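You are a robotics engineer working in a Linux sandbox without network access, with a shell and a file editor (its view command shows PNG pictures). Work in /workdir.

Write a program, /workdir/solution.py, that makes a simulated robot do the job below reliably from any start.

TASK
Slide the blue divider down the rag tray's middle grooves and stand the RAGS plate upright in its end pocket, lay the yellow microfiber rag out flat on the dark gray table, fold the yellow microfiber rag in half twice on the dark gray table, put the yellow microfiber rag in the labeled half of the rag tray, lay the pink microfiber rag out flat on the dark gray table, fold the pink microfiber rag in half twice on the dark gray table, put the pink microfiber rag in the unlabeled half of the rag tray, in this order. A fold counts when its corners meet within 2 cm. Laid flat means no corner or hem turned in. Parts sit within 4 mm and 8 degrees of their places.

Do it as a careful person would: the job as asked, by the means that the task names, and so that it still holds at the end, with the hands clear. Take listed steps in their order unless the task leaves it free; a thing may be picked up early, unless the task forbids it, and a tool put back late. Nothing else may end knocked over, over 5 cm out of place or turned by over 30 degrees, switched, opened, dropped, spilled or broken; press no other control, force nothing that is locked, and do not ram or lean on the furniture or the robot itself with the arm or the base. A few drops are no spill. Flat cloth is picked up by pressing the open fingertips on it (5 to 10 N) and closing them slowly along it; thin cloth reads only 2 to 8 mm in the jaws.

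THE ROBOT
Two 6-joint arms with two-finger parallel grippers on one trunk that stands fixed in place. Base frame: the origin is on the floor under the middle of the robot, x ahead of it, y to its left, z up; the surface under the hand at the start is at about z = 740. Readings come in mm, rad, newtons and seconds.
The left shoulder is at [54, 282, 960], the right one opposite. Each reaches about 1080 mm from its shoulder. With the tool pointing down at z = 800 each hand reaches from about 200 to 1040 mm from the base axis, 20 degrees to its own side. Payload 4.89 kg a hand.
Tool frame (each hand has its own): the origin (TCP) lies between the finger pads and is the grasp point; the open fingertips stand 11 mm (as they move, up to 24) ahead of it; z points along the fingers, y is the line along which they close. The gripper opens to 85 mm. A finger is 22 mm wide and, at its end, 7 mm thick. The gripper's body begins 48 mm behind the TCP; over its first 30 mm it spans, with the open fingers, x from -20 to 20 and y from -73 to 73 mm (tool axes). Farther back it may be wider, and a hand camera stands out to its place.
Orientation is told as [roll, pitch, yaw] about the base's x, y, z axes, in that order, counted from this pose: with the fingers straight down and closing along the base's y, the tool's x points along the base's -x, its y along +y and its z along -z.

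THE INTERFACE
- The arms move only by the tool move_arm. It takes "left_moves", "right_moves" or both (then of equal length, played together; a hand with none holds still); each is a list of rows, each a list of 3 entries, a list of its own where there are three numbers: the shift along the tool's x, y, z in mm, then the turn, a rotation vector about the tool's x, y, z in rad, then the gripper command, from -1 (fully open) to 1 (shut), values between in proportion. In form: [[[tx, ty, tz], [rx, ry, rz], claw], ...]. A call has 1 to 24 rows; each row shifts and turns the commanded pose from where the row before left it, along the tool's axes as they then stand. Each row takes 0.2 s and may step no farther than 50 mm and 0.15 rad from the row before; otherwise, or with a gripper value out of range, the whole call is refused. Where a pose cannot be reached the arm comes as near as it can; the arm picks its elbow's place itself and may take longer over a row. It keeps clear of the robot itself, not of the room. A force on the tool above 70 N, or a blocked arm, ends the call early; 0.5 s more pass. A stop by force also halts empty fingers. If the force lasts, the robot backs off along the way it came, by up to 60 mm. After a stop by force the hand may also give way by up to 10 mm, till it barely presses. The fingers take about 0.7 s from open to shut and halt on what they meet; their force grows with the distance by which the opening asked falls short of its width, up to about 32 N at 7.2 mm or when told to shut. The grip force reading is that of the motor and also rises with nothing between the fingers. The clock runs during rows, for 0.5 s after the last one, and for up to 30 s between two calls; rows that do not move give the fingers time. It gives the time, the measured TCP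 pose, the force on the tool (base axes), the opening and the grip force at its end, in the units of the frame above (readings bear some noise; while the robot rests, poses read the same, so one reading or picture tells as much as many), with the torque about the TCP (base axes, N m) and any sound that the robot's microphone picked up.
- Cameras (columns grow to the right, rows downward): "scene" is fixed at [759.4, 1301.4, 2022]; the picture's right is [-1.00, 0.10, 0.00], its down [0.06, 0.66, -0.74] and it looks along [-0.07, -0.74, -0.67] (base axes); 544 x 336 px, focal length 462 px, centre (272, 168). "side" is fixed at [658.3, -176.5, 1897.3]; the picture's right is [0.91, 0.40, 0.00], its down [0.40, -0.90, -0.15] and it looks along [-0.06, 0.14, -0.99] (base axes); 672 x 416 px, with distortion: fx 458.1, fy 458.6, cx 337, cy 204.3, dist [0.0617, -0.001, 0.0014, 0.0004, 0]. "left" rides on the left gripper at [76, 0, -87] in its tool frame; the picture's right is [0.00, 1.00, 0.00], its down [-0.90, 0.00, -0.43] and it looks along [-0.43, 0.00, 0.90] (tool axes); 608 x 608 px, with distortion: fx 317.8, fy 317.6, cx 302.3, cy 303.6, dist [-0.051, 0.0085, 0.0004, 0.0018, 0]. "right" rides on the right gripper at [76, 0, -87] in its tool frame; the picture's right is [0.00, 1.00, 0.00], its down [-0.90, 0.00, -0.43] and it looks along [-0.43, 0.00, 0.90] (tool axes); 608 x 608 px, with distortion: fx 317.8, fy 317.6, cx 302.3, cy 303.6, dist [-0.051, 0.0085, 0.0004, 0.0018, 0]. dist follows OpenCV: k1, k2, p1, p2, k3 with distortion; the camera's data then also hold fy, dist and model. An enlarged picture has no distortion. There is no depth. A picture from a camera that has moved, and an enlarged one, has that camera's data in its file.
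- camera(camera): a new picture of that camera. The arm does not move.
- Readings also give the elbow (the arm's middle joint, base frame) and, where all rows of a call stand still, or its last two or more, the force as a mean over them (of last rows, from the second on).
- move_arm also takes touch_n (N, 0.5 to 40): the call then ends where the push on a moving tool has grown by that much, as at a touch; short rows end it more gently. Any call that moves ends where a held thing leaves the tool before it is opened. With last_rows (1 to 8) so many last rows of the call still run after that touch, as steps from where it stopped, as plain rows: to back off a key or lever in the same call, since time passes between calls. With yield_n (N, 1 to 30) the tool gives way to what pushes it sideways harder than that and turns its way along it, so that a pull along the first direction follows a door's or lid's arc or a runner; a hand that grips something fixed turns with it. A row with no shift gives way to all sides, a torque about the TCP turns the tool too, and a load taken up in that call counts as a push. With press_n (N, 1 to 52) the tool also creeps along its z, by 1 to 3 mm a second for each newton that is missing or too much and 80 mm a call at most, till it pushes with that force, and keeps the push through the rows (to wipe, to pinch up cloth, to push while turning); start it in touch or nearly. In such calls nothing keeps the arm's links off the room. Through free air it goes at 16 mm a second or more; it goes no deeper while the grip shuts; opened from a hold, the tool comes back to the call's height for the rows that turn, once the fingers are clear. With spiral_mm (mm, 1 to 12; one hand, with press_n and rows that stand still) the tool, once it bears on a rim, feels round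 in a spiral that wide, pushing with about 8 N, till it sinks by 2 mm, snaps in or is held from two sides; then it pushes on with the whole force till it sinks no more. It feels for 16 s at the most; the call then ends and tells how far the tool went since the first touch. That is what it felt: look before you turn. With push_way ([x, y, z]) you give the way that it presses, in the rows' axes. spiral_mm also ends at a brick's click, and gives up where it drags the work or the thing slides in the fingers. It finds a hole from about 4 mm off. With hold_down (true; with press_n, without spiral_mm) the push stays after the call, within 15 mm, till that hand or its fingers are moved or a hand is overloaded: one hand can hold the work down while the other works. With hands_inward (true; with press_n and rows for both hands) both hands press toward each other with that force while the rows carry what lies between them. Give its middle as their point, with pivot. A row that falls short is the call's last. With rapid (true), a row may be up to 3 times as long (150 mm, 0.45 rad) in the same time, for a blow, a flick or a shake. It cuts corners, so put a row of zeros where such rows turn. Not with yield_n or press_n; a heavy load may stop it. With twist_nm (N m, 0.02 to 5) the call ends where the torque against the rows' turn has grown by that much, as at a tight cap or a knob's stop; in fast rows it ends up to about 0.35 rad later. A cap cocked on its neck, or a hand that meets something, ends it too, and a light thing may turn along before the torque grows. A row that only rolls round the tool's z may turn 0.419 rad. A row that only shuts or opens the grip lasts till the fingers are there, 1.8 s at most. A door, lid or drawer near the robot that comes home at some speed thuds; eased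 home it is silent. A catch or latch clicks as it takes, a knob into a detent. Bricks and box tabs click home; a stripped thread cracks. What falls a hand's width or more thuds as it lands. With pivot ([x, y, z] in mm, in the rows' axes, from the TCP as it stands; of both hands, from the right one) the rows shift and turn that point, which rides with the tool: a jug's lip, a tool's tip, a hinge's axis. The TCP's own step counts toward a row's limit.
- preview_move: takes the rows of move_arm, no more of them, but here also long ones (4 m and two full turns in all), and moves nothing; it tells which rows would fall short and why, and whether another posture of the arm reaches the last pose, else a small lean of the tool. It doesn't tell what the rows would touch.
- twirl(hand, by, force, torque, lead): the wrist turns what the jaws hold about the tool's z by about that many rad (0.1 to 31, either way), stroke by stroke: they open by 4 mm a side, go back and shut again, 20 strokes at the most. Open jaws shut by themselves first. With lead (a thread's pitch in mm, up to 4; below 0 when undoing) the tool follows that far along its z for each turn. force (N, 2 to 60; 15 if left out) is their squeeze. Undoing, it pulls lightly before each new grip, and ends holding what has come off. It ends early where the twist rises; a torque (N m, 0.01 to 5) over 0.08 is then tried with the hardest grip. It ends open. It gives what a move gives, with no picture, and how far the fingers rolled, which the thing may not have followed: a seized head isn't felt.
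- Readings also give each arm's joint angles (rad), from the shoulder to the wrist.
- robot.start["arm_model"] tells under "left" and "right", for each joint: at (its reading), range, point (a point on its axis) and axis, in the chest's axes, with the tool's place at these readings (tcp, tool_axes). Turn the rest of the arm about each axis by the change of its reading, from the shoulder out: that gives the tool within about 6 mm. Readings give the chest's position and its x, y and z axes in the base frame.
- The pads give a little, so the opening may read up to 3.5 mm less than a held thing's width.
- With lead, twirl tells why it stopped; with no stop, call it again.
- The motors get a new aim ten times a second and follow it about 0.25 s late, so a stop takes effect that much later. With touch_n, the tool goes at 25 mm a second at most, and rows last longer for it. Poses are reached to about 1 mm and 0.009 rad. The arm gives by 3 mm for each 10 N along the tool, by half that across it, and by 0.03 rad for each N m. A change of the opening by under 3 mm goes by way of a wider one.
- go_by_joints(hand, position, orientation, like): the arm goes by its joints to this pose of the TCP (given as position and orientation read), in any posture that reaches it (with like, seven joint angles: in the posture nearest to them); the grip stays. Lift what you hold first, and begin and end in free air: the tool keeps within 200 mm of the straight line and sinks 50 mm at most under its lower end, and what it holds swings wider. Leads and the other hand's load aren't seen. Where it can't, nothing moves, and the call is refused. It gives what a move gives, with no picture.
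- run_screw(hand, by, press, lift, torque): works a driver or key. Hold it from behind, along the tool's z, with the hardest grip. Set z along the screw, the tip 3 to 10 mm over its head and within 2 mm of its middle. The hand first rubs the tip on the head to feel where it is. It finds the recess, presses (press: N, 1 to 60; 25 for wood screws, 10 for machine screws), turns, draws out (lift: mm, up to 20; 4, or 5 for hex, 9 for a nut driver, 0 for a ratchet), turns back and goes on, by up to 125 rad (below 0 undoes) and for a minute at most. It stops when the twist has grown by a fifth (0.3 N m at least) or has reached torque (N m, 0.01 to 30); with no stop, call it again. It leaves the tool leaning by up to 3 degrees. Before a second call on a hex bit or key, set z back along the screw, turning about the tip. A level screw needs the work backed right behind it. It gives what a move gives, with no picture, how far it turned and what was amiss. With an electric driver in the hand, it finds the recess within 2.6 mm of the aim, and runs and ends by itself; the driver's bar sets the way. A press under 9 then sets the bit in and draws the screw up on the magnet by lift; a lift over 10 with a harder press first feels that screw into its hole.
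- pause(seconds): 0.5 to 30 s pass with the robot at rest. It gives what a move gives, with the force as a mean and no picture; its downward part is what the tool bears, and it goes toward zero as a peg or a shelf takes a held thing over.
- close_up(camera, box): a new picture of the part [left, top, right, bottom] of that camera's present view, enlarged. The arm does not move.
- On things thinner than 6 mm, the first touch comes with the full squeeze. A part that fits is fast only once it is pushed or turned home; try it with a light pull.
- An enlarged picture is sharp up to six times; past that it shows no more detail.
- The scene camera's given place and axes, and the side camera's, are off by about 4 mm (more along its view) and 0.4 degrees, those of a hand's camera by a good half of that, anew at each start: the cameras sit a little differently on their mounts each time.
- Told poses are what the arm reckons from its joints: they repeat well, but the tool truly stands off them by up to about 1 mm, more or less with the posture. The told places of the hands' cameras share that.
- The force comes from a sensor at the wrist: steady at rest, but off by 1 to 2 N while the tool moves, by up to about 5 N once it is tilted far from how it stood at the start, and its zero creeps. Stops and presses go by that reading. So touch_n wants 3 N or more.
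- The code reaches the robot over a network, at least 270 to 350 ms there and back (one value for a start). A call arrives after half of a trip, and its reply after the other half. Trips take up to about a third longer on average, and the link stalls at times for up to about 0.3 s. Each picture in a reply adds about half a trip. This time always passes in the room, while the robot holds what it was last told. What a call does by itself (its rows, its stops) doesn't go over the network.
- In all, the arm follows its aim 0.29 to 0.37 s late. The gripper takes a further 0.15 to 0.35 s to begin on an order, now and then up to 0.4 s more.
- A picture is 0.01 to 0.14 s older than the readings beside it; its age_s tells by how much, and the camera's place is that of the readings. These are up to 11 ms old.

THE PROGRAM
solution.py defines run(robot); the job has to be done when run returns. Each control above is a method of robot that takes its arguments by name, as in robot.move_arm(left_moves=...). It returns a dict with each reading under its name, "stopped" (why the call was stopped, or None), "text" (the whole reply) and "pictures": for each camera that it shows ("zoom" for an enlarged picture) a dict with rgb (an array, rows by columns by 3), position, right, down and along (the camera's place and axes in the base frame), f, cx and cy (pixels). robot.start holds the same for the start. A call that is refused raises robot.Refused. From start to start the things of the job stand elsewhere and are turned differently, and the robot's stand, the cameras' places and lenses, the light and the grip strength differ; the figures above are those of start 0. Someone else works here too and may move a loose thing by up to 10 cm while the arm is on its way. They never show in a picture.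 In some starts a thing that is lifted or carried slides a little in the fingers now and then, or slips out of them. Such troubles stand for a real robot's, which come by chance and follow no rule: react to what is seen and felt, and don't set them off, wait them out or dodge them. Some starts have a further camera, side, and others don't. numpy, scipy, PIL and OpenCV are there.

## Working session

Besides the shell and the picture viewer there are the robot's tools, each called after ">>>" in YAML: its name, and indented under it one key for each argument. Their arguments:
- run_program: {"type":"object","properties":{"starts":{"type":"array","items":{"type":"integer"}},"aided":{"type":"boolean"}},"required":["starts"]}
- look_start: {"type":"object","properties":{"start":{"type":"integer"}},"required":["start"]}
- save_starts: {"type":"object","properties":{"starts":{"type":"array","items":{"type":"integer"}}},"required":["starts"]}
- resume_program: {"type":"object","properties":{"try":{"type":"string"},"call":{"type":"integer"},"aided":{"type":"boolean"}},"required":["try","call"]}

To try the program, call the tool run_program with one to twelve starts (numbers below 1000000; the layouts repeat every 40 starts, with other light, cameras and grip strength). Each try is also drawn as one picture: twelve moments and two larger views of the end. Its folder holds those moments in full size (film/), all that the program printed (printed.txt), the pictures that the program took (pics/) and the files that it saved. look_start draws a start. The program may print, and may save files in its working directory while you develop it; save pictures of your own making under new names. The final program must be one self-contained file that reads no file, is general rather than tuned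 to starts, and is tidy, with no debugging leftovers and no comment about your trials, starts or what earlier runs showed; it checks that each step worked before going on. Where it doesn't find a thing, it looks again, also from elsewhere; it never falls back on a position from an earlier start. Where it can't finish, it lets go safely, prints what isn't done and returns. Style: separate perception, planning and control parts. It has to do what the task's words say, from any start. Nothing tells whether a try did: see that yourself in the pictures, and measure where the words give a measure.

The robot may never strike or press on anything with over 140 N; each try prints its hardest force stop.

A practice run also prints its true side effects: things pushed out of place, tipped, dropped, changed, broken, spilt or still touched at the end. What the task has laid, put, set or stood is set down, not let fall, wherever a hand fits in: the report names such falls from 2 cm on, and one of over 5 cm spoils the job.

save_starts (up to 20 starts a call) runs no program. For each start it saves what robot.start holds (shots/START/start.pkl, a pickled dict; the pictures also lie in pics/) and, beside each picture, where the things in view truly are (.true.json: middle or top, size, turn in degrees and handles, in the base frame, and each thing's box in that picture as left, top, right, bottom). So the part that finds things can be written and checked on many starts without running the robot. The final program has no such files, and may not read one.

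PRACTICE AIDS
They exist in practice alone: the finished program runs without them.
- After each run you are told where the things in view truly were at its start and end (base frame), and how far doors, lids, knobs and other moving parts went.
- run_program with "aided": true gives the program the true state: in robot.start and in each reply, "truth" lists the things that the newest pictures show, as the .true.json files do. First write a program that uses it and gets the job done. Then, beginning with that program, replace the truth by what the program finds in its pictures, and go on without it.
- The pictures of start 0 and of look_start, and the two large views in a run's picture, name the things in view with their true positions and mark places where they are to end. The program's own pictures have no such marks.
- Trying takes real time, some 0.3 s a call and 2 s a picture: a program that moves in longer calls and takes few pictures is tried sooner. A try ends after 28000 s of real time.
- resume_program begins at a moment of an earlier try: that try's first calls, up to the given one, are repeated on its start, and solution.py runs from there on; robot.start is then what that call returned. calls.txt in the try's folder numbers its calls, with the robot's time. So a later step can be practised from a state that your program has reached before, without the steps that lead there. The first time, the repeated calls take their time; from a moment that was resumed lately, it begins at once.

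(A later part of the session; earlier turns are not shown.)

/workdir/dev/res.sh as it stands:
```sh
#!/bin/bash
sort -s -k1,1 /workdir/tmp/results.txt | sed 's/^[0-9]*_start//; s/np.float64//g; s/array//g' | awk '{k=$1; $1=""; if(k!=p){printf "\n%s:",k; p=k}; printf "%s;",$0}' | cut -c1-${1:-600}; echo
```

>>> run_program:
  starts: [20,21,22,23,24,25,26,27,28,29]

```text
start 20: the program ran to its end; ended at 678 s after 322 calls; force stops 0; side effects: none; picture: runs/053_start20/film.png
truly, at the start (base frame, mm): rag tray middle [653.0, -551.0, 765.0], turned -137.0 degrees; tray divider middle [698.0, -192.0, 775.0], turned -75.0 degrees; label plate middle [655.0, -203.0, 775.0], turned -75.0 degrees; yellow microfiber rag middle [559.0, 124.0, 760.0], its own corners [[527.0, 203.0, 745.0], [517.0, 108.0, 741.0], [557.0, -28.0, 751.0], [621.0, 196.0, 742.0]], 32% lying open; dark gray table top [700.0, -155.0, 740.0], turned -90.0 degrees; labeled half of the rag tray top [591.0, -484.0, 743.0], turned -137.0 degrees; pink microfiber rag middle [832.0, 135.0, 761.0], its own corners [[830.0, 247.0, 741.0], [818.0, 144.0, 741.0], [933.0, 70.0, 754.0], [731.0, 93.0, 742.0]], 27% lying open; unlabeled half of the rag tray top [722.0, -625.0, 743.0], turned -137.0 degrees; divider holder middle [676.0, -197.0, 754.0], turned -75.0 degrees
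truly, at the end (base frame, mm): rag tray middle [653.0, -552.0, 765.0], turned -137.0 degrees; tray divider middle [657.0, -555.0, 773.0], turned -137.0 degrees; label plate middle [523.0, -412.0, 781.0], turned -137.0 degrees; yellow microfiber rag middle [593.0, -488.0, 748.0], its own corners [[498.0, -490.0, 751.0], [508.0, -487.0, 745.0], [493.0, -487.0, 748.0], [496.0, -490.0, 749.0]], 27% lying open; dark gray table top [700.0, -155.0, 740.0], turned -90.0 degrees; labeled half of the rag tray top [590.0, -485.0, 743.0], turned -137.0 degrees; pink microfiber rag middle [720.0, -628.0, 748.0], its own corners [[625.0, -631.0, 753.0], [622.0, -622.0, 748.0], [620.0, -622.0, 750.0], [623.0, -629.0, 751.0]], 27% lying open; unlabeled half of the rag tray top [722.0, -625.0, 743.0], turned -137.0 degrees; divider holder middle [677.0, -197.0, 754.0], turned -75.0 degrees
The job is done.

start 21: the program ran to its end; ended at 800 s after 361 calls; force stops 0; side effects: none; picture: runs/053_start21/film.png
truly, at the start (base frame, mm): rag tray middle [703.0, -385.0, 765.0], turned 59.0 degrees; tray divider middle [727.0, -57.0, 775.0], turned -57.0 degrees; label plate middle [690.0, -81.0, 775.0], turned -57.0 degrees; yellow microfiber rag middle [593.0, 363.0, 758.0], its own corners [[610.0, 446.0, 741.0], [550.0, 360.0, 743.0], [542.0, 228.0, 743.0], [668.0, 414.0, 742.0]], 30% lying open; dark gray table top [700.0, -5.0, 740.0], turned -90.0 degrees; labeled half of the rag tray top [781.0, -432.0, 743.0], turned 59.0 degrees; pink microfiber rag middle [809.0, 245.0, 763.0], its own corners [[782.0, 354.0, 741.0], [798.0, 246.0, 741.0], [915.0, 211.0, 741.0], [746.0, 186.0, 743.0]], 24% lying open; unlabeled half of the rag tray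 top [617.0, -333.0, 743.0], turned 59.0 degrees; divider holder middle [709.0, -69.0, 754.0], turned -57.0 degrees
truly, at the end (base frame, mm): rag tray middle [703.0, -385.0, 765.0], turned 59.0 degrees; tray divider middle [699.0, -383.0, 773.0], turned -121.0 degrees; label plate middle [868.0, -484.0, 781.0], turned 59.0 degrees; yellow microfiber rag middle [776.0, -435.0, 748.0], its own corners [[682.0, -457.0, 748.0], [681.0, -461.0, 746.0], [681.0, -459.0, 745.0], [683.0, -456.0, 750.0]], 27% lying open; dark gray table top [700.0, -5.0, 740.0], turned -90.0 degrees; labeled half of the rag tray top [781.0, -432.0, 743.0], turned 59.0 degrees; pink microfiber rag middle [615.0, -336.0, 748.0], its own corners [[521.0, -360.0, 745.0], [523.0, -356.0, 752.0], [520.0, -358.0, 747.0], [521.0, -361.0, 747.0]], 26% lying open; unlabeled half of the rag tray top [617.0, -334.0, 743.0], turned 59.0 degrees
The job is done.

start 22: the program ran to its end; ended at 947 s after 413 calls; force stops 0; side effects: none; picture: runs/053_start22/film.png
truly, at the start (base frame, mm): rag tray middle [739.0, -469.0, 765.0], turned -89.0 degrees; tray divider middle [789.0, -74.0, 775.0], turned -77.0 degrees; label plate middle [746.0, -84.0, 775.0], turned -77.0 degrees; yellow microfiber rag middle [498.0, 195.0, 757.0], its own corners [[490.0, 282.0, 741.0], [461.0, 183.0, 742.0], [497.0, 47.0, 756.0], [549.0, 271.0, 742.0]], 31% lying open; dark gray table top [700.0, -105.0, 740.0], turned -90.0 degrees; labeled half of the rag tray top [647.0, -471.0, 743.0], turned -89.0 degrees; pink microfiber rag middle [744.0, 269.0, 762.0], its own corners [[696.0, 381.0, 741.0], [742.0, 274.0, 741.0], [868.0, 231.0, 743.0], [660.0, 190.0, 743.0]], 27%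 lying open; unlabeled half of the rag tray top [839.0, -466.0, 743.0], turned -89.0 degrees; divider holder middle [767.0, -79.0, 754.0], turned -77.0 degrees
truly, at the end (base frame, mm): rag tray middle [739.0, -468.0, 765.0], turned -89.0 degrees; tray divider middle [743.0, -468.0, 773.0], turned -89.0 degrees; label plate middle [549.0, -474.0, 781.0], turned -89.0 degrees; yellow microfiber rag middle [648.0, -469.0, 748.0], its own corners [[580.0, -401.0, 748.0], [575.0, -405.0, 747.0], [573.0, -405.0, 745.0], [584.0, -400.0, 753.0]], 26% lying open; dark gray table top [700.0, -105.0, 740.0], turned -90.0 degrees; labeled half of the rag tray top [648.0, -470.0, 743.0], turned -89.0 degrees; pink microfiber rag middle [835.0, -464.0, 748.0], its own corners [[762.0, -398.0, 745.0], [773.0, -396.0, 751.0], [767.0, -396.0, 748.0], [761.0, -399.0, 747.0]], 26% lying open; unlabeled half of the rag tray top [840.0, -466.0, 743.0], turned -89.0 degrees
The job is done.

start 23: the program ran to its end; ended at 808 s after 394 calls; force stops 0; side effects: none; picture: runs/053_start23/film.png
truly, at the start (base frame, mm): rag tray middle [812.0, -501.0, 765.0], turned -75.0 degrees; tray divider middle [944.0, -202.0, 775.0], turned -89.0 degrees; label plate middle [900.0, -203.0, 775.0], turned -89.0 degrees; yellow microfiber rag middle [662.0, 189.0, 762.0], its own corners [[690.0, 262.0, 741.0], [630.0, 178.0, 747.0], [587.0, 59.0, 741.0], [739.0, 219.0, 741.0]], 29% lying open; dark gray table top [850.0, -155.0, 740.0], turned -90.0 degrees; labeled half of the rag tray top [724.0, -525.0, 743.0], turned -75.0 degrees; pink microfiber rag middle [942.0, 166.0, 762.0], its own corners [[914.0, 282.0, 741.0], [938.0, 187.0, 741.0],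 [1063.0, 153.0, 764.0], [886.0, 124.0, 741.0]], 29% lying open; unlabeled half of the rag tray top [910.0, -476.0, 743.0], turned -75.0 degrees
truly, at the end (base frame, mm): rag tray middle [813.0, -501.0, 765.0], turned -75.0 degrees; tray divider middle [817.0, -500.0, 773.0], turned -75.0 degrees; label plate middle [629.0, -551.0, 781.0], turned -76.0 degrees; yellow microfiber rag middle [724.0, -529.0, 748.0], its own corners [[643.0, -473.0, 748.0], [643.0, -474.0, 747.0], [642.0, -474.0, 745.0], [645.0, -477.0, 751.0]], 26% lying open; dark gray table top [850.0, -155.0, 740.0], turned -90.0 degrees; labeled half of the rag tray top [724.0, -525.0, 743.0], turned -75.0 degrees; pink microfiber rag middle [903.0, -476.0, 747.0], its own corners [[818.0, -425.0, 745.0], [827.0, -423.0, 753.0], [820.0, -424.0, 752.0], [819.0, -425.0, 750.0]], 26% lying open; unlabeled half of the rag tray top [910.0, -476.0, 743.0], turned -75.0 degrees
The job is done.

start 24: the program ran to its end; ended at 866 s after 386 calls; force stops 0; side effects: none; picture: runs/053_start24/film.png
truly, at the start (base frame, mm): rag tray middle [674.0, -418.0, 765.0], turned 162.0 degrees; tray divider middle [826.0, -40.0, 775.0], turned -92.0 degrees; label plate middle [782.0, -39.0, 775.0], turned -92.0 degrees; yellow microfiber rag middle [603.0, 282.0, 758.0], its own corners [[647.0, 345.0, 741.0], [553.0, 325.0, 743.0], [532.0, 158.0, 741.0], [678.0, 318.0, 742.0]], 30% lying open; dark gray table top [750.0, -55.0, 740.0], turned -90.0 degrees; labeled half of the rag tray top [703.0, -332.0, 743.0], turned 162.0 degrees; pink microfiber rag middle [816.0, 254.0, 759.0], its own corners [[856.0, 355.0, 741.0], [844.0, 251.0, 741.0], [893.0, 162.0, 741.0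], [741.0, 251.0, 741.0]], 24% lying open; unlabeled half of the rag tray top [643.0, -514.0, 743.0], turned 162.0 degrees; divider holder middle [804.0, -39.0, 754.0], turned -92.0 degrees
truly, at the end (base frame, mm): rag tray middle [674.0, -418.0, 765.0], turned 162.0 degrees; tray divider middle [672.0, -423.0, 773.0], turned -18.0 degrees; label plate middle [734.0, -237.0, 781.0], turned 162.0 degrees; yellow microfiber rag middle [698.0, -339.0, 748.0], its own corners [[611.0, -377.0, 751.0], [606.0, -379.0, 745.0], [610.0, -382.0, 746.0], [610.0, -377.0, 750.0]], 27% lying open; dark gray table top [750.0, -55.0, 740.0], turned -90.0 degrees; labeled half of the rag tray top [703.0, -331.0, 743.0], turned 162.0 degrees; pink microfiber rag middle [640.0, -515.0, 748.0], its own corners [[551.0, -552.0, 746.0], [555.0, -559.0, 745.0], [554.0, -562.0, 752.0], [552.0, -560.0, 746.0]], 27% lying open; unlabeled half of the rag tray top [643.0, -514.0, 743.0], turned 162.0 degrees
The job is done.

start 25: the program ran to its end; ended at 1012 s after 458 calls; force stops 0; side effects: none; picture: runs/053_start25/film.png
truly, at the start (base frame, mm): rag tray middle [819.0, -446.0, 765.0], turned -84.0 degrees; tray divider middle [830.0, -173.0, 775.0], turned -96.0 degrees; label plate middle [786.0, -169.0, 775.0], turned -96.0 degrees; yellow microfiber rag middle [678.0, 219.0, 757.0], its own corners [[660.0, 305.0, 741.0], [642.0, 202.0, 741.0], [698.0, 78.0, 770.0], [711.0, 300.0, 741.0]], 31% lying open; dark gray table top [800.0, -105.0, 740.0], turned -90.0 degrees; labeled half of the rag tray top [728.0, -456.0, 743.0], turned -84.0 degrees; pink microfiber rag middle [872.0, 209.0, 768.0], its own corners [[882.0, 311.0,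 741.0], [867.0, 225.0, 741.0], [978.0, 168.0, 741.0], [819.0, 152.0, 741.0]], 22% lying open; unlabeled half of the rag tray top [919.0, -436.0, 743.0], turned -84.0 degrees; divider holder middle [808.0, -171.0, 754.0], turned -96.0 degrees
truly, at the end (base frame, mm): rag tray middle [817.0, -452.0, 765.0], turned -84.0 degrees; tray divider middle [822.0, -452.0, 773.0], turned -84.0 degrees; label plate middle [627.0, -474.0, 781.0], turned -84.0 degrees; yellow microfiber rag middle [724.0, -459.0, 748.0], its own corners [[653.0, -393.0, 750.0], [649.0, -399.0, 753.0], [646.0, -402.0, 754.0], [652.0, -395.0, 745.0]], 27% lying open; dark gray table top [800.0, -105.0, 740.0], turned -90.0 degrees; labeled half of the rag tray top [726.0, -462.0, 743.0], turned -84.0 degrees; pink microfiber rag middle [911.0, -437.0, 748.0], its own corners [[834.0, -381.0, 751.0], [836.0, -373.0, 746.0], [836.0, -373.0, 748.0], [836.0, -377.0, 749.0]], 26% lying open; unlabeled half of the rag tray top [917.0, -441.0, 743.0], turned -84.0 degrees
The job is done.

start 26: the program ran to its end; ended at 927 s after 419 calls; force stops 0; side effects: none; picture: runs/053_start26/film.png
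truly, at the start (base frame, mm): rag tray middle [725.0, -382.0, 765.0], turned -100.0 degrees; tray divider middle [789.0, -82.0, 775.0], turned -58.0 degrees; label plate middle [752.0, -106.0, 775.0], turned -58.0 degrees; yellow microfiber rag middle [541.0, 334.0, 758.0], its own corners [[581.0, 387.0, 741.0], [511.0, 324.0, 753.0], [470.0, 221.0, 741.0], [640.0, 365.0, 742.0]], 30% lying open; dark gray table top [700.0, -5.0, 740.0], turned -90.0 degrees; labeled half of the rag tray top [635.0, -366.0, 743.0], turned -100.0 degrees; pink microfiber rag middle [799.0, 356.0, 763.0], its own corners [[796.0, 462.0, 741.0], [789.0, 367.0, 741.0], [893.0, 290.0, 779.0], [753.0, 342.0, 741.0]], 23% lying open; unlabeled half of the rag tray top [823.0, -400.0, 743.0], turned -100.0 degrees; divider holder middle [770.0, -94.0, 754.0], turned -58.0 degrees
truly, at the end (base frame, mm): rag tray middle [725.0, -383.0, 765.0], turned -100.0 degrees; tray divider middle [729.0, -383.0, 773.0], turned -100.0 degrees; label plate middle [536.0, -349.0, 781.0], turned -100.0 degrees; yellow microfiber rag middle [630.0, -362.0, 748.0], its own corners [[550.0, -413.0, 753.0], [556.0, -423.0, 746.0], [556.0, -425.0, 747.0], [549.0, -415.0, 751.0]], 27% lying open; dark gray table top [700.0, -5.0, 740.0], turned -90.0 degrees; labeled half of the rag tray top [635.0, -367.0, 743.0], turned -100.0 degrees; pink microfiber rag middle [818.0, -399.0, 748.0], its own corners [[737.0, -456.0, 745.0], [738.0, -447.0, 748.0], [735.0, -450.0, 746.0], [742.0, -459.0, 746.0]], 27% lying open; unlabeled half of the rag tray top [824.0, -400.0, 743.0], turned -100.0 degrees
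The job is done.

start 27: the program ran to its end; ended at 529 s after 274 calls; force stops 0; side effects: yellow rag on the floor; pink rag on the floor; picture: runs/053_start27/film.png
truly, at the start (base frame, mm): rag tray middle [676.0, -559.0, 765.0], turned 22.0 degrees; tray divider middle [711.0, -228.0, 775.0], turned -126.0 degrees; label plate middle [675.0, -202.0, 775.0], turned -126.0 degrees; yellow microfiber rag middle [565.0, 156.0, 760.0], its own corners [[572.0, 238.0, 741.0], [542.0, 141.0, 743.0], [542.0, 2.0, 741.0], [624.0, 218.0, 741.0]], 31% lying open; dark gray table top [700.0, -155.0, 740.0], turned -90.0 degrees; labeled half of the rag tray top [711.0, -644.0, 743.0], turned 22.0 degrees; pink microfiber rag middle [751.0, 198.0, 763.0], its own corners [[769.0, 298.0, 741.0], [750.0, 208.0, 741.0], [841.0, 126.0, 741.0], [654.0, 149.0, 743.0]], 26% lying open; unlabeled half of the rag tray top [639.0, -466.0, 743.0], turned 22.0 degrees; divider holder middle [693.0, -215.0, 754.0], turned -126.0 degrees
truly, at the end (base frame, mm): rag tray middle [676.0, -559.0, 765.0], turned 22.0 degrees; tray divider middle [674.0, -555.0, 773.0], turned -158.0 degrees; label plate middle [747.0, -736.0, 781.0], turned 22.0 degrees; yellow microfiber rag middle [366.0, 46.0, 33.0], its own corners [[378.0, 107.0, 12.0], [315.0, -33.0, 9.0], [461.0, -78.0, 6.0], [376.0, 57.0, 25.0]], 36% lying open; dark gray table top [700.0, -155.0, 740.0], turned -90.0 degrees; labeled half of the rag tray top [710.0, -644.0, 743.0], turned 22.0 degrees; pink microfiber rag middle [391.0, 7.0, 21.0], its own corners [[500.0, 60.0, 34.0], [359.0, -111.0, 8.0], [416.0, 71.0, 6.0], [415.0, 55.0, 60.0]], 26% lying open; unlabeled half of the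 rag tray top [638.0, -466.0, 743.0], turned 22.0 degrees; divider holder middle [693.0, -215.0, 754.0], turned -126.0 degrees
Stopped: the yellow rag is not on the table.
Not done: flatten, fold and stow the yellow rag; flatten, fold and stow the pink rag.

start 28: the program ran to its end; ended at 794 s after 366 calls; force stops 0; side effects: none; picture: runs/053_start28/film.png
truly, at the start (base frame, mm): rag tray middle [654.0, -257.0, 765.0], turned -167.0 degrees; tray divider middle [906.0, -187.0, 775.0], turned -72.0 degrees; label plate middle [864.0, -200.0, 775.0], turned -72.0 degrees; yellow microfiber rag middle [596.0, 241.0, 762.0], its own corners [[616.0, 320.0, 741.0], [558.0, 233.0, 743.0], [565.0, 87.0, 741.0], [648.0, 294.0, 741.0]], 31% lying open; dark gray table top [750.0, -105.0, 740.0], turned -90.0 degrees; labeled half of the rag tray top [633.0, -168.0, 743.0], turned -167.0 degrees; pink microfiber rag middle [813.0, 257.0, 764.0], its own corners [[781.0, 358.0, 741.0], [810.0, 252.0, 741.0], [924.0, 232.0, 741.0], [745.0, 197.0, 741.0]], 24% lying open; unlabeled half of the rag tray top [677.0, -355.0, 743.0], turned -167.0 degrees; divider holder middle [885.0, -193.0, 754.0], turned -72.0 degrees
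truly, at the end (base frame, mm): rag tray middle [653.0, -256.0, 765.0], turned -166.0 degrees; tray divider middle [654.0, -260.0, 773.0], turned 14.0 degrees; label plate middle [609.0, -70.0, 781.0], turned -167.0 degrees; yellow microfiber rag middle [624.0, -165.0, 748.0], its own corners [[539.0, -116.0, 756.0], [550.0, -117.0, 745.0], [546.0, -112.0, 760.0], [548.0, -110.0, 758.0]], 26% lying open; dark gray table top [750.0, -105.0, 740.0], turned -90.0 degrees; labeled half of the rag tray top [631.0, -167.0, 743.0], turned -166.0 degrees; pink microfiber rag middle [673.0, -349.0, 748.0], its own corners [[588.0, -303.0, 751.0], [589.0, -308.0, 752.0], [588.0, -301.0, 745.0], [588.0, -300.0, 747.0]], 26% lying open; unlabeled half of the rag tray top [676.0, -354.0, 743.0], turned -166.0 degrees
The job is done.

start 29: the program ran to its end; ended at 758 s after 349 calls; force stops 0; side effects: none; picture: runs/053_start29/film.png
truly, at the start (base frame, mm): rag tray middle [788.0, -578.0, 765.0], turned 77.0 degrees; tray divider middle [842.0, -288.0, 775.0], turned -94.0 degrees; label plate middle [798.0, -286.0, 775.0], turned -94.0 degrees; yellow microfiber rag middle [666.0, 170.0, 760.0], its own corners [[667.0, 254.0, 741.0], [624.0, 160.0, 743.0], [652.0, 21.0, 741.0], [717.0, 232.0, 742.0]], 30% lying open; dark gray table top [800.0, -155.0, 740.0], turned -90.0 degrees; labeled half of the rag tray top [877.0, -599.0, 743.0], turned 77.0 degrees; pink microfiber rag middle [895.0, 114.0, 760.0], its own corners [[959.0, 207.0, 741.0], [902.0, 145.0, 741.0], [984.0, 17.0, 755.0], [765.0, 122.0, 748.0]], 32% lying open; unlabeled half of the rag tray top [690.0, -555.0, 743.0], turned 77.0 degrees
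truly, at the end (base frame, mm): rag tray middle [787.0, -578.0, 765.0], turned 76.0 degrees; tray divider middle [783.0, -576.0, 773.0], turned -104.0 degrees; label plate middle [972.0, -622.0, 781.0], turned 76.0 degrees; yellow microfiber rag middle [876.0, -599.0, 748.0], its own corners [[790.0, -645.0, 747.0], [793.0, -649.0, 747.0], [791.0, -648.0, 745.0], [789.0, -641.0, 753.0]], 27% lying open; dark gray table top [800.0, -155.0, 740.0], turned -90.0 degrees; labeled half of the rag tray top [876.0, -600.0, 743.0], turned 76.0 degrees; pink microfiber rag middle [689.0, -553.0, 747.0], its own corners [[604.0, -607.0, 745.0], [607.0, -597.0, 750.0], [605.0, -602.0, 747.0], [608.0, -606.0, 747.0]], 27% lying open; unlabeled half of the rag tray top [689.0, -554.0, 743.0], turned 76.0 degrees; divider holder middle [821.0, -287.0, 754.0], turned -93.0 degrees
The job is done.
```

```bash
cd /workdir && bash dev/res.sh 1500 | sed 's/free [^;]*;//g'; ls runs/053_start27 | tr '\n' ' '; grep -n -A200 'plate seen\|seated' runs/053_start27/log.txt | tail -n 150 | cut -c1-230 | grep -v 'view:\|look_from' | tail -n 110
```

```text
20: divider short 0.3; divider seen (([0.6, 0.9]), (-0.0)); righted [-0.4 0. -0.4]; plate short 3.8; plate seen (([0.1, 0.7]), (-0.0)); Y flat 216; rise -0.6 -0.1;  rise -1.2 -0.2;  TRAY 86 [-5. -2.]; P flat 496; rise 3.9 -0.6;  rise 3.3 -1.6;  TRAY 79 [-4. 1.]; end 677.4;
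21: divider short 0.8; divider seen (([0.3, 0.7]), (0.0)); righted [ 0.3 -0.3 -0.2]; plate short 3.6; plate seen (([-0.3, -0.1]), (0.1)); Y flat 278; rise 6.4 16.6; Y flat 331;  rise 16.2 29.7;  TRAY 81 [ 0. -4.]; P flat 615; rise -2.4 0.6;  rise -4.5 0.4;  TRAY 77 [ 0. -1.]; end 799.6;
22: RETRY install stopped in row 1 (right hand): the held thing left the tool; the commanded pose is now the measured one; divider seen None; RETRY install no clear way for the arms; divider seen None; anew -1.1 None; divider short 0.0; divider seen (([0.3, 0.8]), (0.0)); righted [ 0.2 0.5 -0.1]; plate short 5.4; plate seen (([ 0.2, -0.4]), (-0.2)); Y flat 357; rise 2.8 16.2; Y flat 413;  rise 4.2 6.8;  TRAY 79 [-0. 1.]; P flat 722; rise 2.7 2.1;  rise -0.4 10.0;  TRAY 78 [2. 1.]; end 946.7;
23: divider short 1.4; divider seen (([0.1, 0.3]), (-0.2)); righted [ 0. -0.2 -0.1]; plate short 3.8; plate seen (([-0.7, 0.5]), (-0.3)); Y flat 259; rise 9.4 -0.5; Y flat 310;  rise 2.0 3.7;  TRAY 88 [-1. 6.]; P flat 593; rise -2.9 0.7;  rise -3.1 6.5;  TRAY 82 [4. 2.]; end 807.6;
24: divider short 0.5; divider seen (([-0.5, -0.2]), (-0.0)); righted [-0.4 0.4 -0.3]; plate short 3.7; plate seen (([0.8, 0.5]), (0.1)); Y flat 231; rise -0.5 -0.3;  rise -0.9 7.4;  TRAY 82 [-5. -1.]; P flat 634; rise 1.4 0.6;  rise 6.7 3.8;  TRAY 78 [-0. 0.]; end 865.4;
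25: divider short 17.0; felt [-0.2 0.9 3.1]; divider short 17.0; felt [-0.5 -0.3 3.4]; divider short 17.3; felt [-0.2 0.8 3.1]; RETRY install the divider catches on an edge; RETRY install stopped in row 12 (right hand): the held thing left the tool; the commanded pose is now the measured one; divider seen (([-2.8, 3.5]), (60.1)); pinch -0.6 [ 0. 0. 10.] 57.6 13.6; RETRY install stopped in row 9 (right hand): the held thing left the tool; the commanded pose is now the measured one; RETRY install the divider has slipped out of the fingers; divider seen None; pinch 0.9 [ 0. 0. 10.] 57.6 11.4; RETRY install stopped in row 9 (right hand): the held thing left the tool; the commanded pose is now the measured one; RETRY install the divider has slipped out of the fingers; divider seen None; pinch 2.2 [-0. -0. 10.] 58.1 16.0; anew -0.9 None; divider short 0.0; divider seen (([-0.6, -0.5]), (0.2)); righted [-0.1 0.9 -0.6]; plate short 3.5; plate seen (([ 0.3, -0.6]), (-0.2)); Y flat 474; rise 9.0 13.4; Y flat 526;  rise 2.8 1.0;  TRAY 79 [-1. -0.]; P flat 823; rise 1.9 -1.7;  rise 1.8 -0.5;  TRAY 80 [ 2. -2.]; end 1012.1;
26: divider short 0.5; divider seen (([0.5, 0.1]), (0.1)); righted [-0.3 -0.5 0.1]; plate short 3.9; plate seen (([-0.6, 2.9]), (0.1)); RETRY install the plate doesn't sit in its place; plate seen (([0.5, 2.6]), (-0.1)); RETRY install the plate is not in its holder; plate seen (([0.4, 2.4]), (-0.0)); Y flat 303; rise 0.2 -0.0;  rise 0.5 3.2;  TRAY 82 [ 3. -5.]; P flat 600; rise 9.3 0.2; P flat 703;  rise 6.5 21.4;  TRAY 79 [ 1. -1.]; end 927.2;
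27: divider short 0.8; divider seen (([-0.1, -0. ]), (0.2)); righted [-0.9 0. 0. ]; plate short 3.9; plate seen (([1.8, 0.3]), (-0.1)); RETRY go_on stopped in row 4 (left hand): the held thing left the tool; the commanded pose is now the measured one; RETRY go_on the yellow rag is not on the table; RETRY go_on the yellow rag is not on the table; RETRY go_on the yellow rag is not on the table; TROUBLE the yellow rag is not on the table; end 529.0;
28: divider short 1.2; divider seen (([0.7, 1. ]), (0.2)); righted [-0.3 0. 0.5]; plate short 3.7; plate seen (([-0.5, 1.3]), (0.3)); Y flat 301; rise 2.6 6.4;  rise 5.5 8.2;  TRAY 80 [3. 5.]; P flat 578; rise 0.8 -0.5;  rise 13.6 5.2;  TRAY 82 [ 3. -1.]; end 794.3;
29: divider short 1.4; divider seen (([-0.7, 0.7]), (0.1)); righted [-0.4 0.8 -0.2]; plate short 3.9; plate seen (([-0.2, 0.1]), (0.1)); back tray [-1.2 0.2]; Y flat 265; rise 2.8 16.6; Y flat 317;  rise 1.6 8.9;  TRAY 83 [4. 3.]; P flat 574; rise -1.1 0.8;  rise -1.9 1.6;  TRAY 78 [1. 2.]; end 757.9;

01_holder.jpg 01_holder.pkl 02_see_divider.jpg 02_see_divider.pkl 03_gripped.jpg 03_gripped.pkl 04_hover.jpg 04_hover.pkl 05_seated.jpg 05_seated.pkl 06_see_plate.jpg 06_see_plate.pkl 07_gripped.jpg 07_gripped.pkl 08_hover.jpg 08_hover.pkl 09_righted.jpg 09_righted.pkl 10_seated.jpg 10_seated.pkl 11_park_P.jpg 11_park_P.pkl 12_park_P.jpg 12_park_P.pkl 13_layflat_Y.jpg 13_layflat_Y.pkl 14_layflat_Y.jpg 14_layflat_Y.pkl 15_layflat_Y.jpg 15_layflat_Y.pkl 16_layflat_Y.jpg 16_layflat_Y.pkl 17_layflat_Y.jpg 17_layflat_Y.pkl 18_layflat_Y.jpg 18_layflat_Y.pkl 19_layflat_Y.jpg 19_layflat_Y.pkl 20_layflat_Y.jpg 20_layflat_Y.pkl 21_layflat_Y.jpg 21_layflat_Y.pkl 22_layflat_Y.jpg 22_layflat_Y.pkl 23_layflat_Y.jpg 23_layflat_Y.pkl 24_layflat_Y.jpg 24_layflat_Y.pkl 25_layflat_Y.jpg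 25_layflat_Y.pkl 26_layflat_Y.jpg 26_layflat_Y.pkl 27_layflat_Y.jpg 27_layflat_Y.pkl 28_layflat_Y.jpg 28_layflat_Y.pkl calls.txt film film.png log.txt pics printed.txt solution.py 133-[248.1 #122] rub:1554 n=1 l [615, 70, 821] F[-0.4, 0.6, -0.8] w84.0
135-TOP 27 18_layflat_Y
136-flat? [221.2 267.7 114.9 238.5] [32.2  7.1 25.3  8.1] 0.426 0.82
137-draw 3.2 269 [-113.6 -232.9] 31 31 0.45 False True True
138-[255.1 #126] drag:1545 n=8 l [633, 195, 840] F[-0.8, 0.1, 0.2] w0.0 r [546, -1, 841] F[0.1, -0.2, -0.9] w0.0
139-[257.3 #127] drag:1546 n=2 l [633, 195, 771] F[-0.9, 0.8, 0.8] w0.0 r [548, -1, 770] F[0.3, 0.7, -0.2] w0.0
140-[259.3 #128] drag:1547 n=5 press_n l [633, 195, 766] F[-3.3, 1.7, 9.2] w0.0 r [548, -1, 766] F[0.2, -0.9, 6.1] w0.0
141-[262.7 #129] drag:1549 n=12 press_n l [456, 198, 766] F[0.9, 0.2, 4.0] w0.0 r [456, -57, 766] F[1.3, 0.8, 6.3] w0.0
142-[264.0 #130] rub:1554 n=2 l [454, 198, 833] F[-0.9, 0.0, 0.3] w0.0 r [455, -58, 833] F[-0.8, 0.3, -1.3] w0.0
144-TOP 27 19_layflat_Y
145-flat? [256.2 245.4 256.2 245.4] [131.5  22.2  16.7  18.1] 0.485 0.89
146-draw 3.21 300 [  -7.3 -296.1] 18 18 0.02 False True True
147-[270.4 #134] drag:1545 n=7 l [459, 193, 841] F[-0.7, 1.0, 0.4] w0.0 r [455, -58, 838] F[-0.3, 0.3, -0.7] w0.0
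148-[271.7 #135] drag:1546 n=2 l [460, 195, 770] F[-1.0, 0.9, 0.6] w0.0 r [456, -58, 771] F[0.3, 0.4, 0.0] w0.0
149-[273.7 #136] drag:1547 n=5 press_n l [459, 194, 766] F[0.5, 0.8, 5.5] w0.0 r [457, -58, 767] F[-1.2, -1.0, 7.5] w0.0
150-[275.2 #137] drag:1549 n=3 press_n l [449, 197, 766] F[0.5, 0.5, 4.6] w0.0 r [449, -57, 767] F[0.5, 0.2, 3.7] w0.0
151-[277.5 #138] rub:1554 n=2 l [449, 198, 832] F[-0.7, 1.0, 0.0] w0.0 r [448, -57, 834] F[-0.4, -0.5, -0.4] w0.0
153-TOP 27 20_layflat_Y
154-flat? [253.3 251.8 253.3 251.8] [132.7  21.4  22.7  18.5] 0.489 0.88
155-draw 3.17 299 [  -7.6 -295.4] 16 16 0.03 True True True
156-clamps [403.73, 204.0, 14.0, -1.57, 0.0, 0.7, -0.2] [403.73, -64.0, 14.0, 1.57, 0.0, 0.7, -0.2]
157-[285.3 #142] drag:1545 n=7 l [466, 187, 840] F[-0.4, 0.5, 0.1] w0.0 r [464, -51, 839] F[-0.6, 0.0, -0.4] w0.0
158-[286.7 #143] drag:1546 n=2 l [466, 187, 770] F[-0.2, 0.8, 0.5] w0.0 r [465, -51, 771] F[-0.5, 0.3, -0.2] w0.0
159-[288.6 #144] drag:1547 n=5 press_n l [466, 186, 766] F[-2.1, 0.9, 7.2] w0.0 r [465, -51, 767] F[0.2, -1.5, 6.9] w0.0
160-[290.4 #145] drag:1549 n=4 press_n l [427, 193, 766] F[1.7, 0.1, 6.8] w0.0 r [427, -54, 767] F[1.5, 0.3, 7.0] w0.0
161-[291.8 #146] clamp_in_turn:2105 n=2 press_n hold_down r [426, -54, 767] F[1.1, -0.9, 4.8] w0.0
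162-[293.1 #147] clamp_in_turn:2106 n=2 l [425, 193, 813] F[-1.0, 0.5, -0.2] w0.0
163-[295.7 #148] clamp:2093 n=8 l [398, 204, 806] F[-1.5, 0.0, -0.8] w84.3
164-[300.6 #149] clamp:2094 n=20 l [388, 203, 763] F[-1.3, -0.2, 0.0] w2.4
165-[302.0 #150] clamp_in_turn:2112 n=2 r [425, -54, 814] F[-0.8, -0.5, -1.0] w0.0
166-[304.7 #151] clamp:2093 n=8 r [398, -64, 807] F[0.0, 1.1, 0.1] w84.3
167-[309.6 #152] clamp:2094 n=20 r [389, -64, 763] F[1.2, 2.2, 4.1] w3.5
168-[312.7 #153] spread:2137 n=10 l [460, 198, 1084] F[-1.0, 0.9, -0.2] w2.1 r [461, -55, 1083] F[-0.6, 0.0, -0.8] w2.4
169-[315.6 #154] stretch:2124 n=12 touch_n l [461, 212, 1084] F[-0.5, -0.9, -0.3] w2.1 r [462, -71, 1083] F[-1.1, 1.5, -0.5] w2.4 stopped in row 10 (right hand): the force on the tool changed by as much as was asked; the commanded
170-span 282
171-[320.1 #155] spread:2139 n=18 l [698, 207, 778] F[-0.6, 0.8, 0.3] w2.1 r [698, -68, 778] F[-1.2, -0.9, -0.8] w2.4
172-[323.1 #156] spread:2140 n=10 l [730, 217, 830] F[-0.4, 0.3, 0.0] w25.9 r [730, -76, 830] F[-0.6, -0.4, -0.8] w25.5
174-TOP 27 21_layflat_Y
175-flat? [162.8 298.4 305.1 309.3] [12.2  0.4 22.3 51.9] 0.738 0.8
176-draw 2.35 248 [ 136.  -204.5] 8 8 -0.59 False True False
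177-[329.6 #160] drag:1545 n=7 l [491, 58, 840] F[-0.6, 1.3, -0.3] w0.0 r [605, -116, 839] F[-1.2, -0.4, -0.5] w0.0
178-[330.9 #161] drag:1546 n=2 l [490, 58, 770] F[-0.6, 0.5, 0.1] w0.0 r [605, -118, 770] F[0.0, -0.5, 0.3] w0.0
179-[332.9 #162] drag:1547 n=5 press_n l [490, 58, 767] F[-1.2, 2.0, 5.5] w0.0 r [605, -117, 768] F[-0.8, -0.1, 6.3] w0.0
180-[336.3 #163] drag:1549 n=12 press_n l [444, 198, 764] F[0.6, -1.2, 2.3] w0.0 r [444, -58, 768] F[0.3, 0.1, 4.4] w0.0
181-[337.6 #164] rub:1554 n=2 l [444, 198, 834] F[-0.7, 0.5, -0.2] w0.0 r [443, -58, 835] F[-0.7, 0.1, -0.3] w0.0
183-TOP 27 22_layflat_Y
184-flat? [249.3 292.9 291.2 298.2] [ 9.4  1.4  7.6 45.9] 0.89 0.89
185-draw 3.06 262 [251.8 -15.5] 8 8 -1.51 False False False
186-[343.9 #168] drag:1545 n=7 l [565, 24, 828] F[-0.8, 1.0, 0.3] w84.7 r [480, -430, 1000] F[-0.5, 0.4, -0.2] w85.0
187-[345.2 #169] drag:1546 n=2 l [564, 24, 758] F[-0.1, 0.4, 1.5] w85.0
188-[348.4 #170] drag:1547 n=5 press_n l [564, 24, 756] F[-1.1, 1.1, 5.9] w84.7
189-[353.4 #171] drag:1549 n=16 press_n l [615, 70, 754] F[-1.4, 0.7, 5.2] w85.8
190-[354.8 #172] rub:1554 n=2 l [616, 70, 782] F[-0.3, 0.4, -0.1] w83.6 stopped in row 2 (left hand): the held thing left the tool; the commanded pose is now the measured one
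191-[355.9 #173] rub:1554 n=1 l [614, 69, 822] F[-1.4, 0.8, -0.5] w84.0
193-TOP 27 23_layflat_Y
194-flat? [299.8 273.1 274.2 240.8] [ 2.3  4.9 49.3  1.3] 0.822 0.84
195-draw 2.97 247 [ 114.9 -209.6] 9 4 -0.5 False True False
196-[361.9 #177] drag:1545 n=8 l [505, 120, 841] F[-0.3, 0.1, -0.3] w0.0 r [605, -54, 842] F[-0.3, 0.1, -0.7] w0.0
197-[363.3 #178] drag:1546 n=2 l [506, 119, 770] F[-0.8, 0.4, 0.2] w0.0 r [605, -56, 771] F[-0.6, -0.3, -0.7] w0.0
198-[365.3 #179] drag:1547 n=5 press_n l [506, 119, 768] F[-1.0, 2.0, 6.0] w0.0 r [604, -55, 766] F[0.8, -1.1, 6.4] w0.0
199-[368.2 #180] drag:1549 n=10 press_n l [442, 198, 768] F[0.8, -1.1, 5.0] w0.0 r [443, -58, 766] F[0.7, -0.3, 5.3] w0.0
200-[369.6 #181] rub:1554 n=2 l [441, 198, 835] F[-0.6, 0.4, -0.7] w0.0 r [441, -58, 833] F[-0.4, -0.2, -0.6] w0.0
202-TOP 27 24_layflat_Y
203-flat? [299.7 287.7 283.  300. ] [ 1.9  2.2 35.7  7.8] 0.97 0.87
204-[375.3 #185] brush:2150 n=5 l [637, 154, 825] F[-0.5, 0.1, 0.3] w0.0 r [481, -430, 1000] F[-0.7, -0.6, -0.3] w84.7
205-[379.5 #186] brush:2151 n=16 l [712, 238, 824] F[-0.7, 0.6, -0.6] w0.0
208-TOP 27 25_layflat_Y
209-flat? [298.6 293.8 292.2 275.3] [ 0.3  3.5 44.7  3.7] 0.942 0.87
210-draw 3.32 279 [  39.2 -271.9] 5 5 -0.14 True True False
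211-clamps [403.73, 190.0, 25.0, -1.57, 0.0, 0.65, -0.2] [403.73, -50.0, 25.0, 1.57, 0.0, 0.7, -0.2]
212-[388.5 #192] drag:1545 n=8 l [514, 227, 841] F[-0.1, 0.0, 0.3] w0.0 r [548, 7, 842] F[-0.2, -0.7, -0.5] w0.0
213-[389.9 #193] drag:1546 n=2 l [515, 227, 770] F[-0.7, 0.6, 1.2] w0.0 r [549, 6, 770] F[-0.6, -0.7, 0.2] w0.0
214-[391.8 #194] drag:1547 n=5 press_n l [514, 227, 769] F[0.6, 0.9, 5.0] w0.0 r [548, 6, 766] F[0.8, -1.5, 6.4] w0.0
215-[394.6 #195] drag:1549 n=9 press_n l [415, 193, 769] F[2.1, 0.6, 5.1] w0.0 r [416, -53, 766] F[1.1, 0.6, 5.8] w0.0
216-[395.9 #196] clamp_in_turn:2105 n=2 press_n hold_down r [415, -53, 766] F[1.4, -0.2, 6.1] w0.0
217-[397.3 #197] clamp_in_turn:2106 n=2 l [414, 194, 816] F[-1.0, 0.5, -0.9] w0.0
218-[399.9 #198] clamp:2093 n=8 l [389, 190, 805] F[-1.2, -0.4, 0.1] w84.0
219-[405.0 #199] clamp:2094 n=21 l [390, 189, 765] F[0.4, -0.8, 4.9] w2.8
220-[406.4 #200] clamp_in_turn:2112 n=2 r [414, -53, 813] F[-0.8, -0.6, -0.9] w0.0
221-[409.1 #201] clamp:2093 n=8 r [388, -51, 806] F[-1.1, 0.4, -0.2] w84.3
222-[414.3 #202] clamp:2094 n=21 r [388, -50, 762] F[0.4, 0.9, -0.6] w2.1
223-[415.7 #203] spread:2137 n=10 l [399, 190, 794] F[-0.4, 0.0, 1.6] w2.4 r [397, -49, 795] F[1.0, 0.3, -1.6] w2.1 stopped in row 4 (left hand): the held thing left the tool; the commanded pose is now the measured one
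224-[421.5 #204] set_down:2308 n=24 l [622, 189, 810] F[-0.8, 0.2, -0.4] w2.4 r [622, -49, 808] F[-1.1, -1.0, -0.8] w2.1
225-[422.6 #205] set_down:2308 n=1 l [634, 188, 783] F[-0.7, 1.0, 0.2] w2.4 r [634, -49, 781] F[-0.3, -0.9, -1.0] w2.1
226-[425.2 #206] set_down:2310 n=3 l [634, 188, 783] F[-0.5, 0.4, -0.5] w29.7 r [634, -49, 781] F[-0.6, -0.9, -0.7] w30.1
227-[426.6 #207] set_down:2311 n=2 l [634, 188, 864] F[-0.6, 0.5, 0.0] w29.7 r [634, -49, 861] F[-0.2, 0.2, -0.9] w30.1
228-RETRY go_on stopped in row 4 (left hand): the held thing left the tool; the commanded pose is now the measured one
230-TOP 27 26_layflat_Y
231-flat? [136.3 325.4 136.3 325.4] [ 4.9 19.3  8.4 87.7] 0.36 0.3
232-[432.6 #211] drag:1545 n=5 l [596, 38, 827] F[-0.8, 0.5, 0.4] w84.7 r [480, -430, 1000] F[-1.2, -0.3, -1.6] w85.0
233-[433.9 #212] drag:1546 n=2 l [595, 38, 758] F[-0.5, 0.6, 0.2] w84.7
234-[435.9 #213] drag:1547 n=5 press_n l [596, 38, 754] F[-2.1, -0.4, 7.0] w85.8
235-[439.4 #214] drag:1549 n=7 press_n l [576, 70, 754] F[0.0, -0.5, 5.6] w84.3
236-[440.8 #215] rub:1554 n=2 l [575, 70, 821] F[-0.4, 0.5, -0.6] w83.3
238-TOP 27 27_layflat_Y
239-flat? [138.8 231.8 133.1 196.8] [ 3.8  2.3 16.  23.4] 0.328 0.28
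240-draw 0.65 299 [ -84. -260.] 53 53 0.31 False True 0
241-[446.7 #219] drag:1545 n=7 l [600, 163, 840] F[-0.5, 0.3, -0.2] w0.0 r [541, -52, 837] F[-0.5, -0.7, -1.3] w0.0
242-[448.2 #220] drag:1546 n=2 l [600, 163, 770] F[-0.6, -0.2, 0.3] w0.0 r [539, -51, 771] F[-0.2, -0.5, -0.6] w0.0
243-[450.2 #221] drag:1547 n=5 press_n l [600, 164, 766] F[-1.4, -0.8, 5.1] w0.0 r [539, -50, 767] F[-1.9, -1.6, 6.5] w0.0
244-[453.2 #222] drag:1549 n=10 press_n l [468, 198, 766] F[1.9, -1.2, 6.5] w0.0 r [467, -58, 767] F[1.3, 0.3, 6.1] w0.0
245-[454.5 #223] rub:1554 n=2 l [466, 198, 834] F[-0.4, 0.5, -0.5] w0.0 r [466, -58, 834] F[-0.8, 0.0, -0.4] w0.0
247-TOP 27 28_layflat_Y
248-flat? [124.3 358.5 124.3 358.5] [ 4.7 44.3 32.9 69.8] 0.353 0.23
249-draw 0.2 375 [ -28.1 -358.7] 34 34 0.08 False True 0
250-[460.8 #227] drag:1545 n=7 l [489, 262, 839] F[-0.7, 0.3, 0.1] w0.0 r [462, -57, 840] F[-0.4, -1.0, -1.0] w0.0
251-[462.2 #228] drag:1546 n=2 l [490, 264, 770] F[-0.7, 0.9, 0.3] w0.0 r [463, -56, 771] F[0.0, -0.7, -0.7] w0.0
252-[464.1 #229] drag:1547 n=5 press_n l [490, 263, 767] F[-1.3, 1.0, 5.5] w0.0 r [463, -56, 767] F[-0.9, -1.8, 7.4] w0.0
253-[466.3 #230] drag:1549 n=6 press_n l [457, 198, 767] F[0.3, 1.8, 5.1] w0.0 r [457, -58, 767] F[1.0, -0.5, 5.5] w0.0
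254-[467.7 #231] rub:1554 n=2 l [456, 198, 834] F[-0.8, 1.0, -1.3] w0.0 r [456, -59, 835] F[-0.6, -0.9, -1.0] w0.0
```

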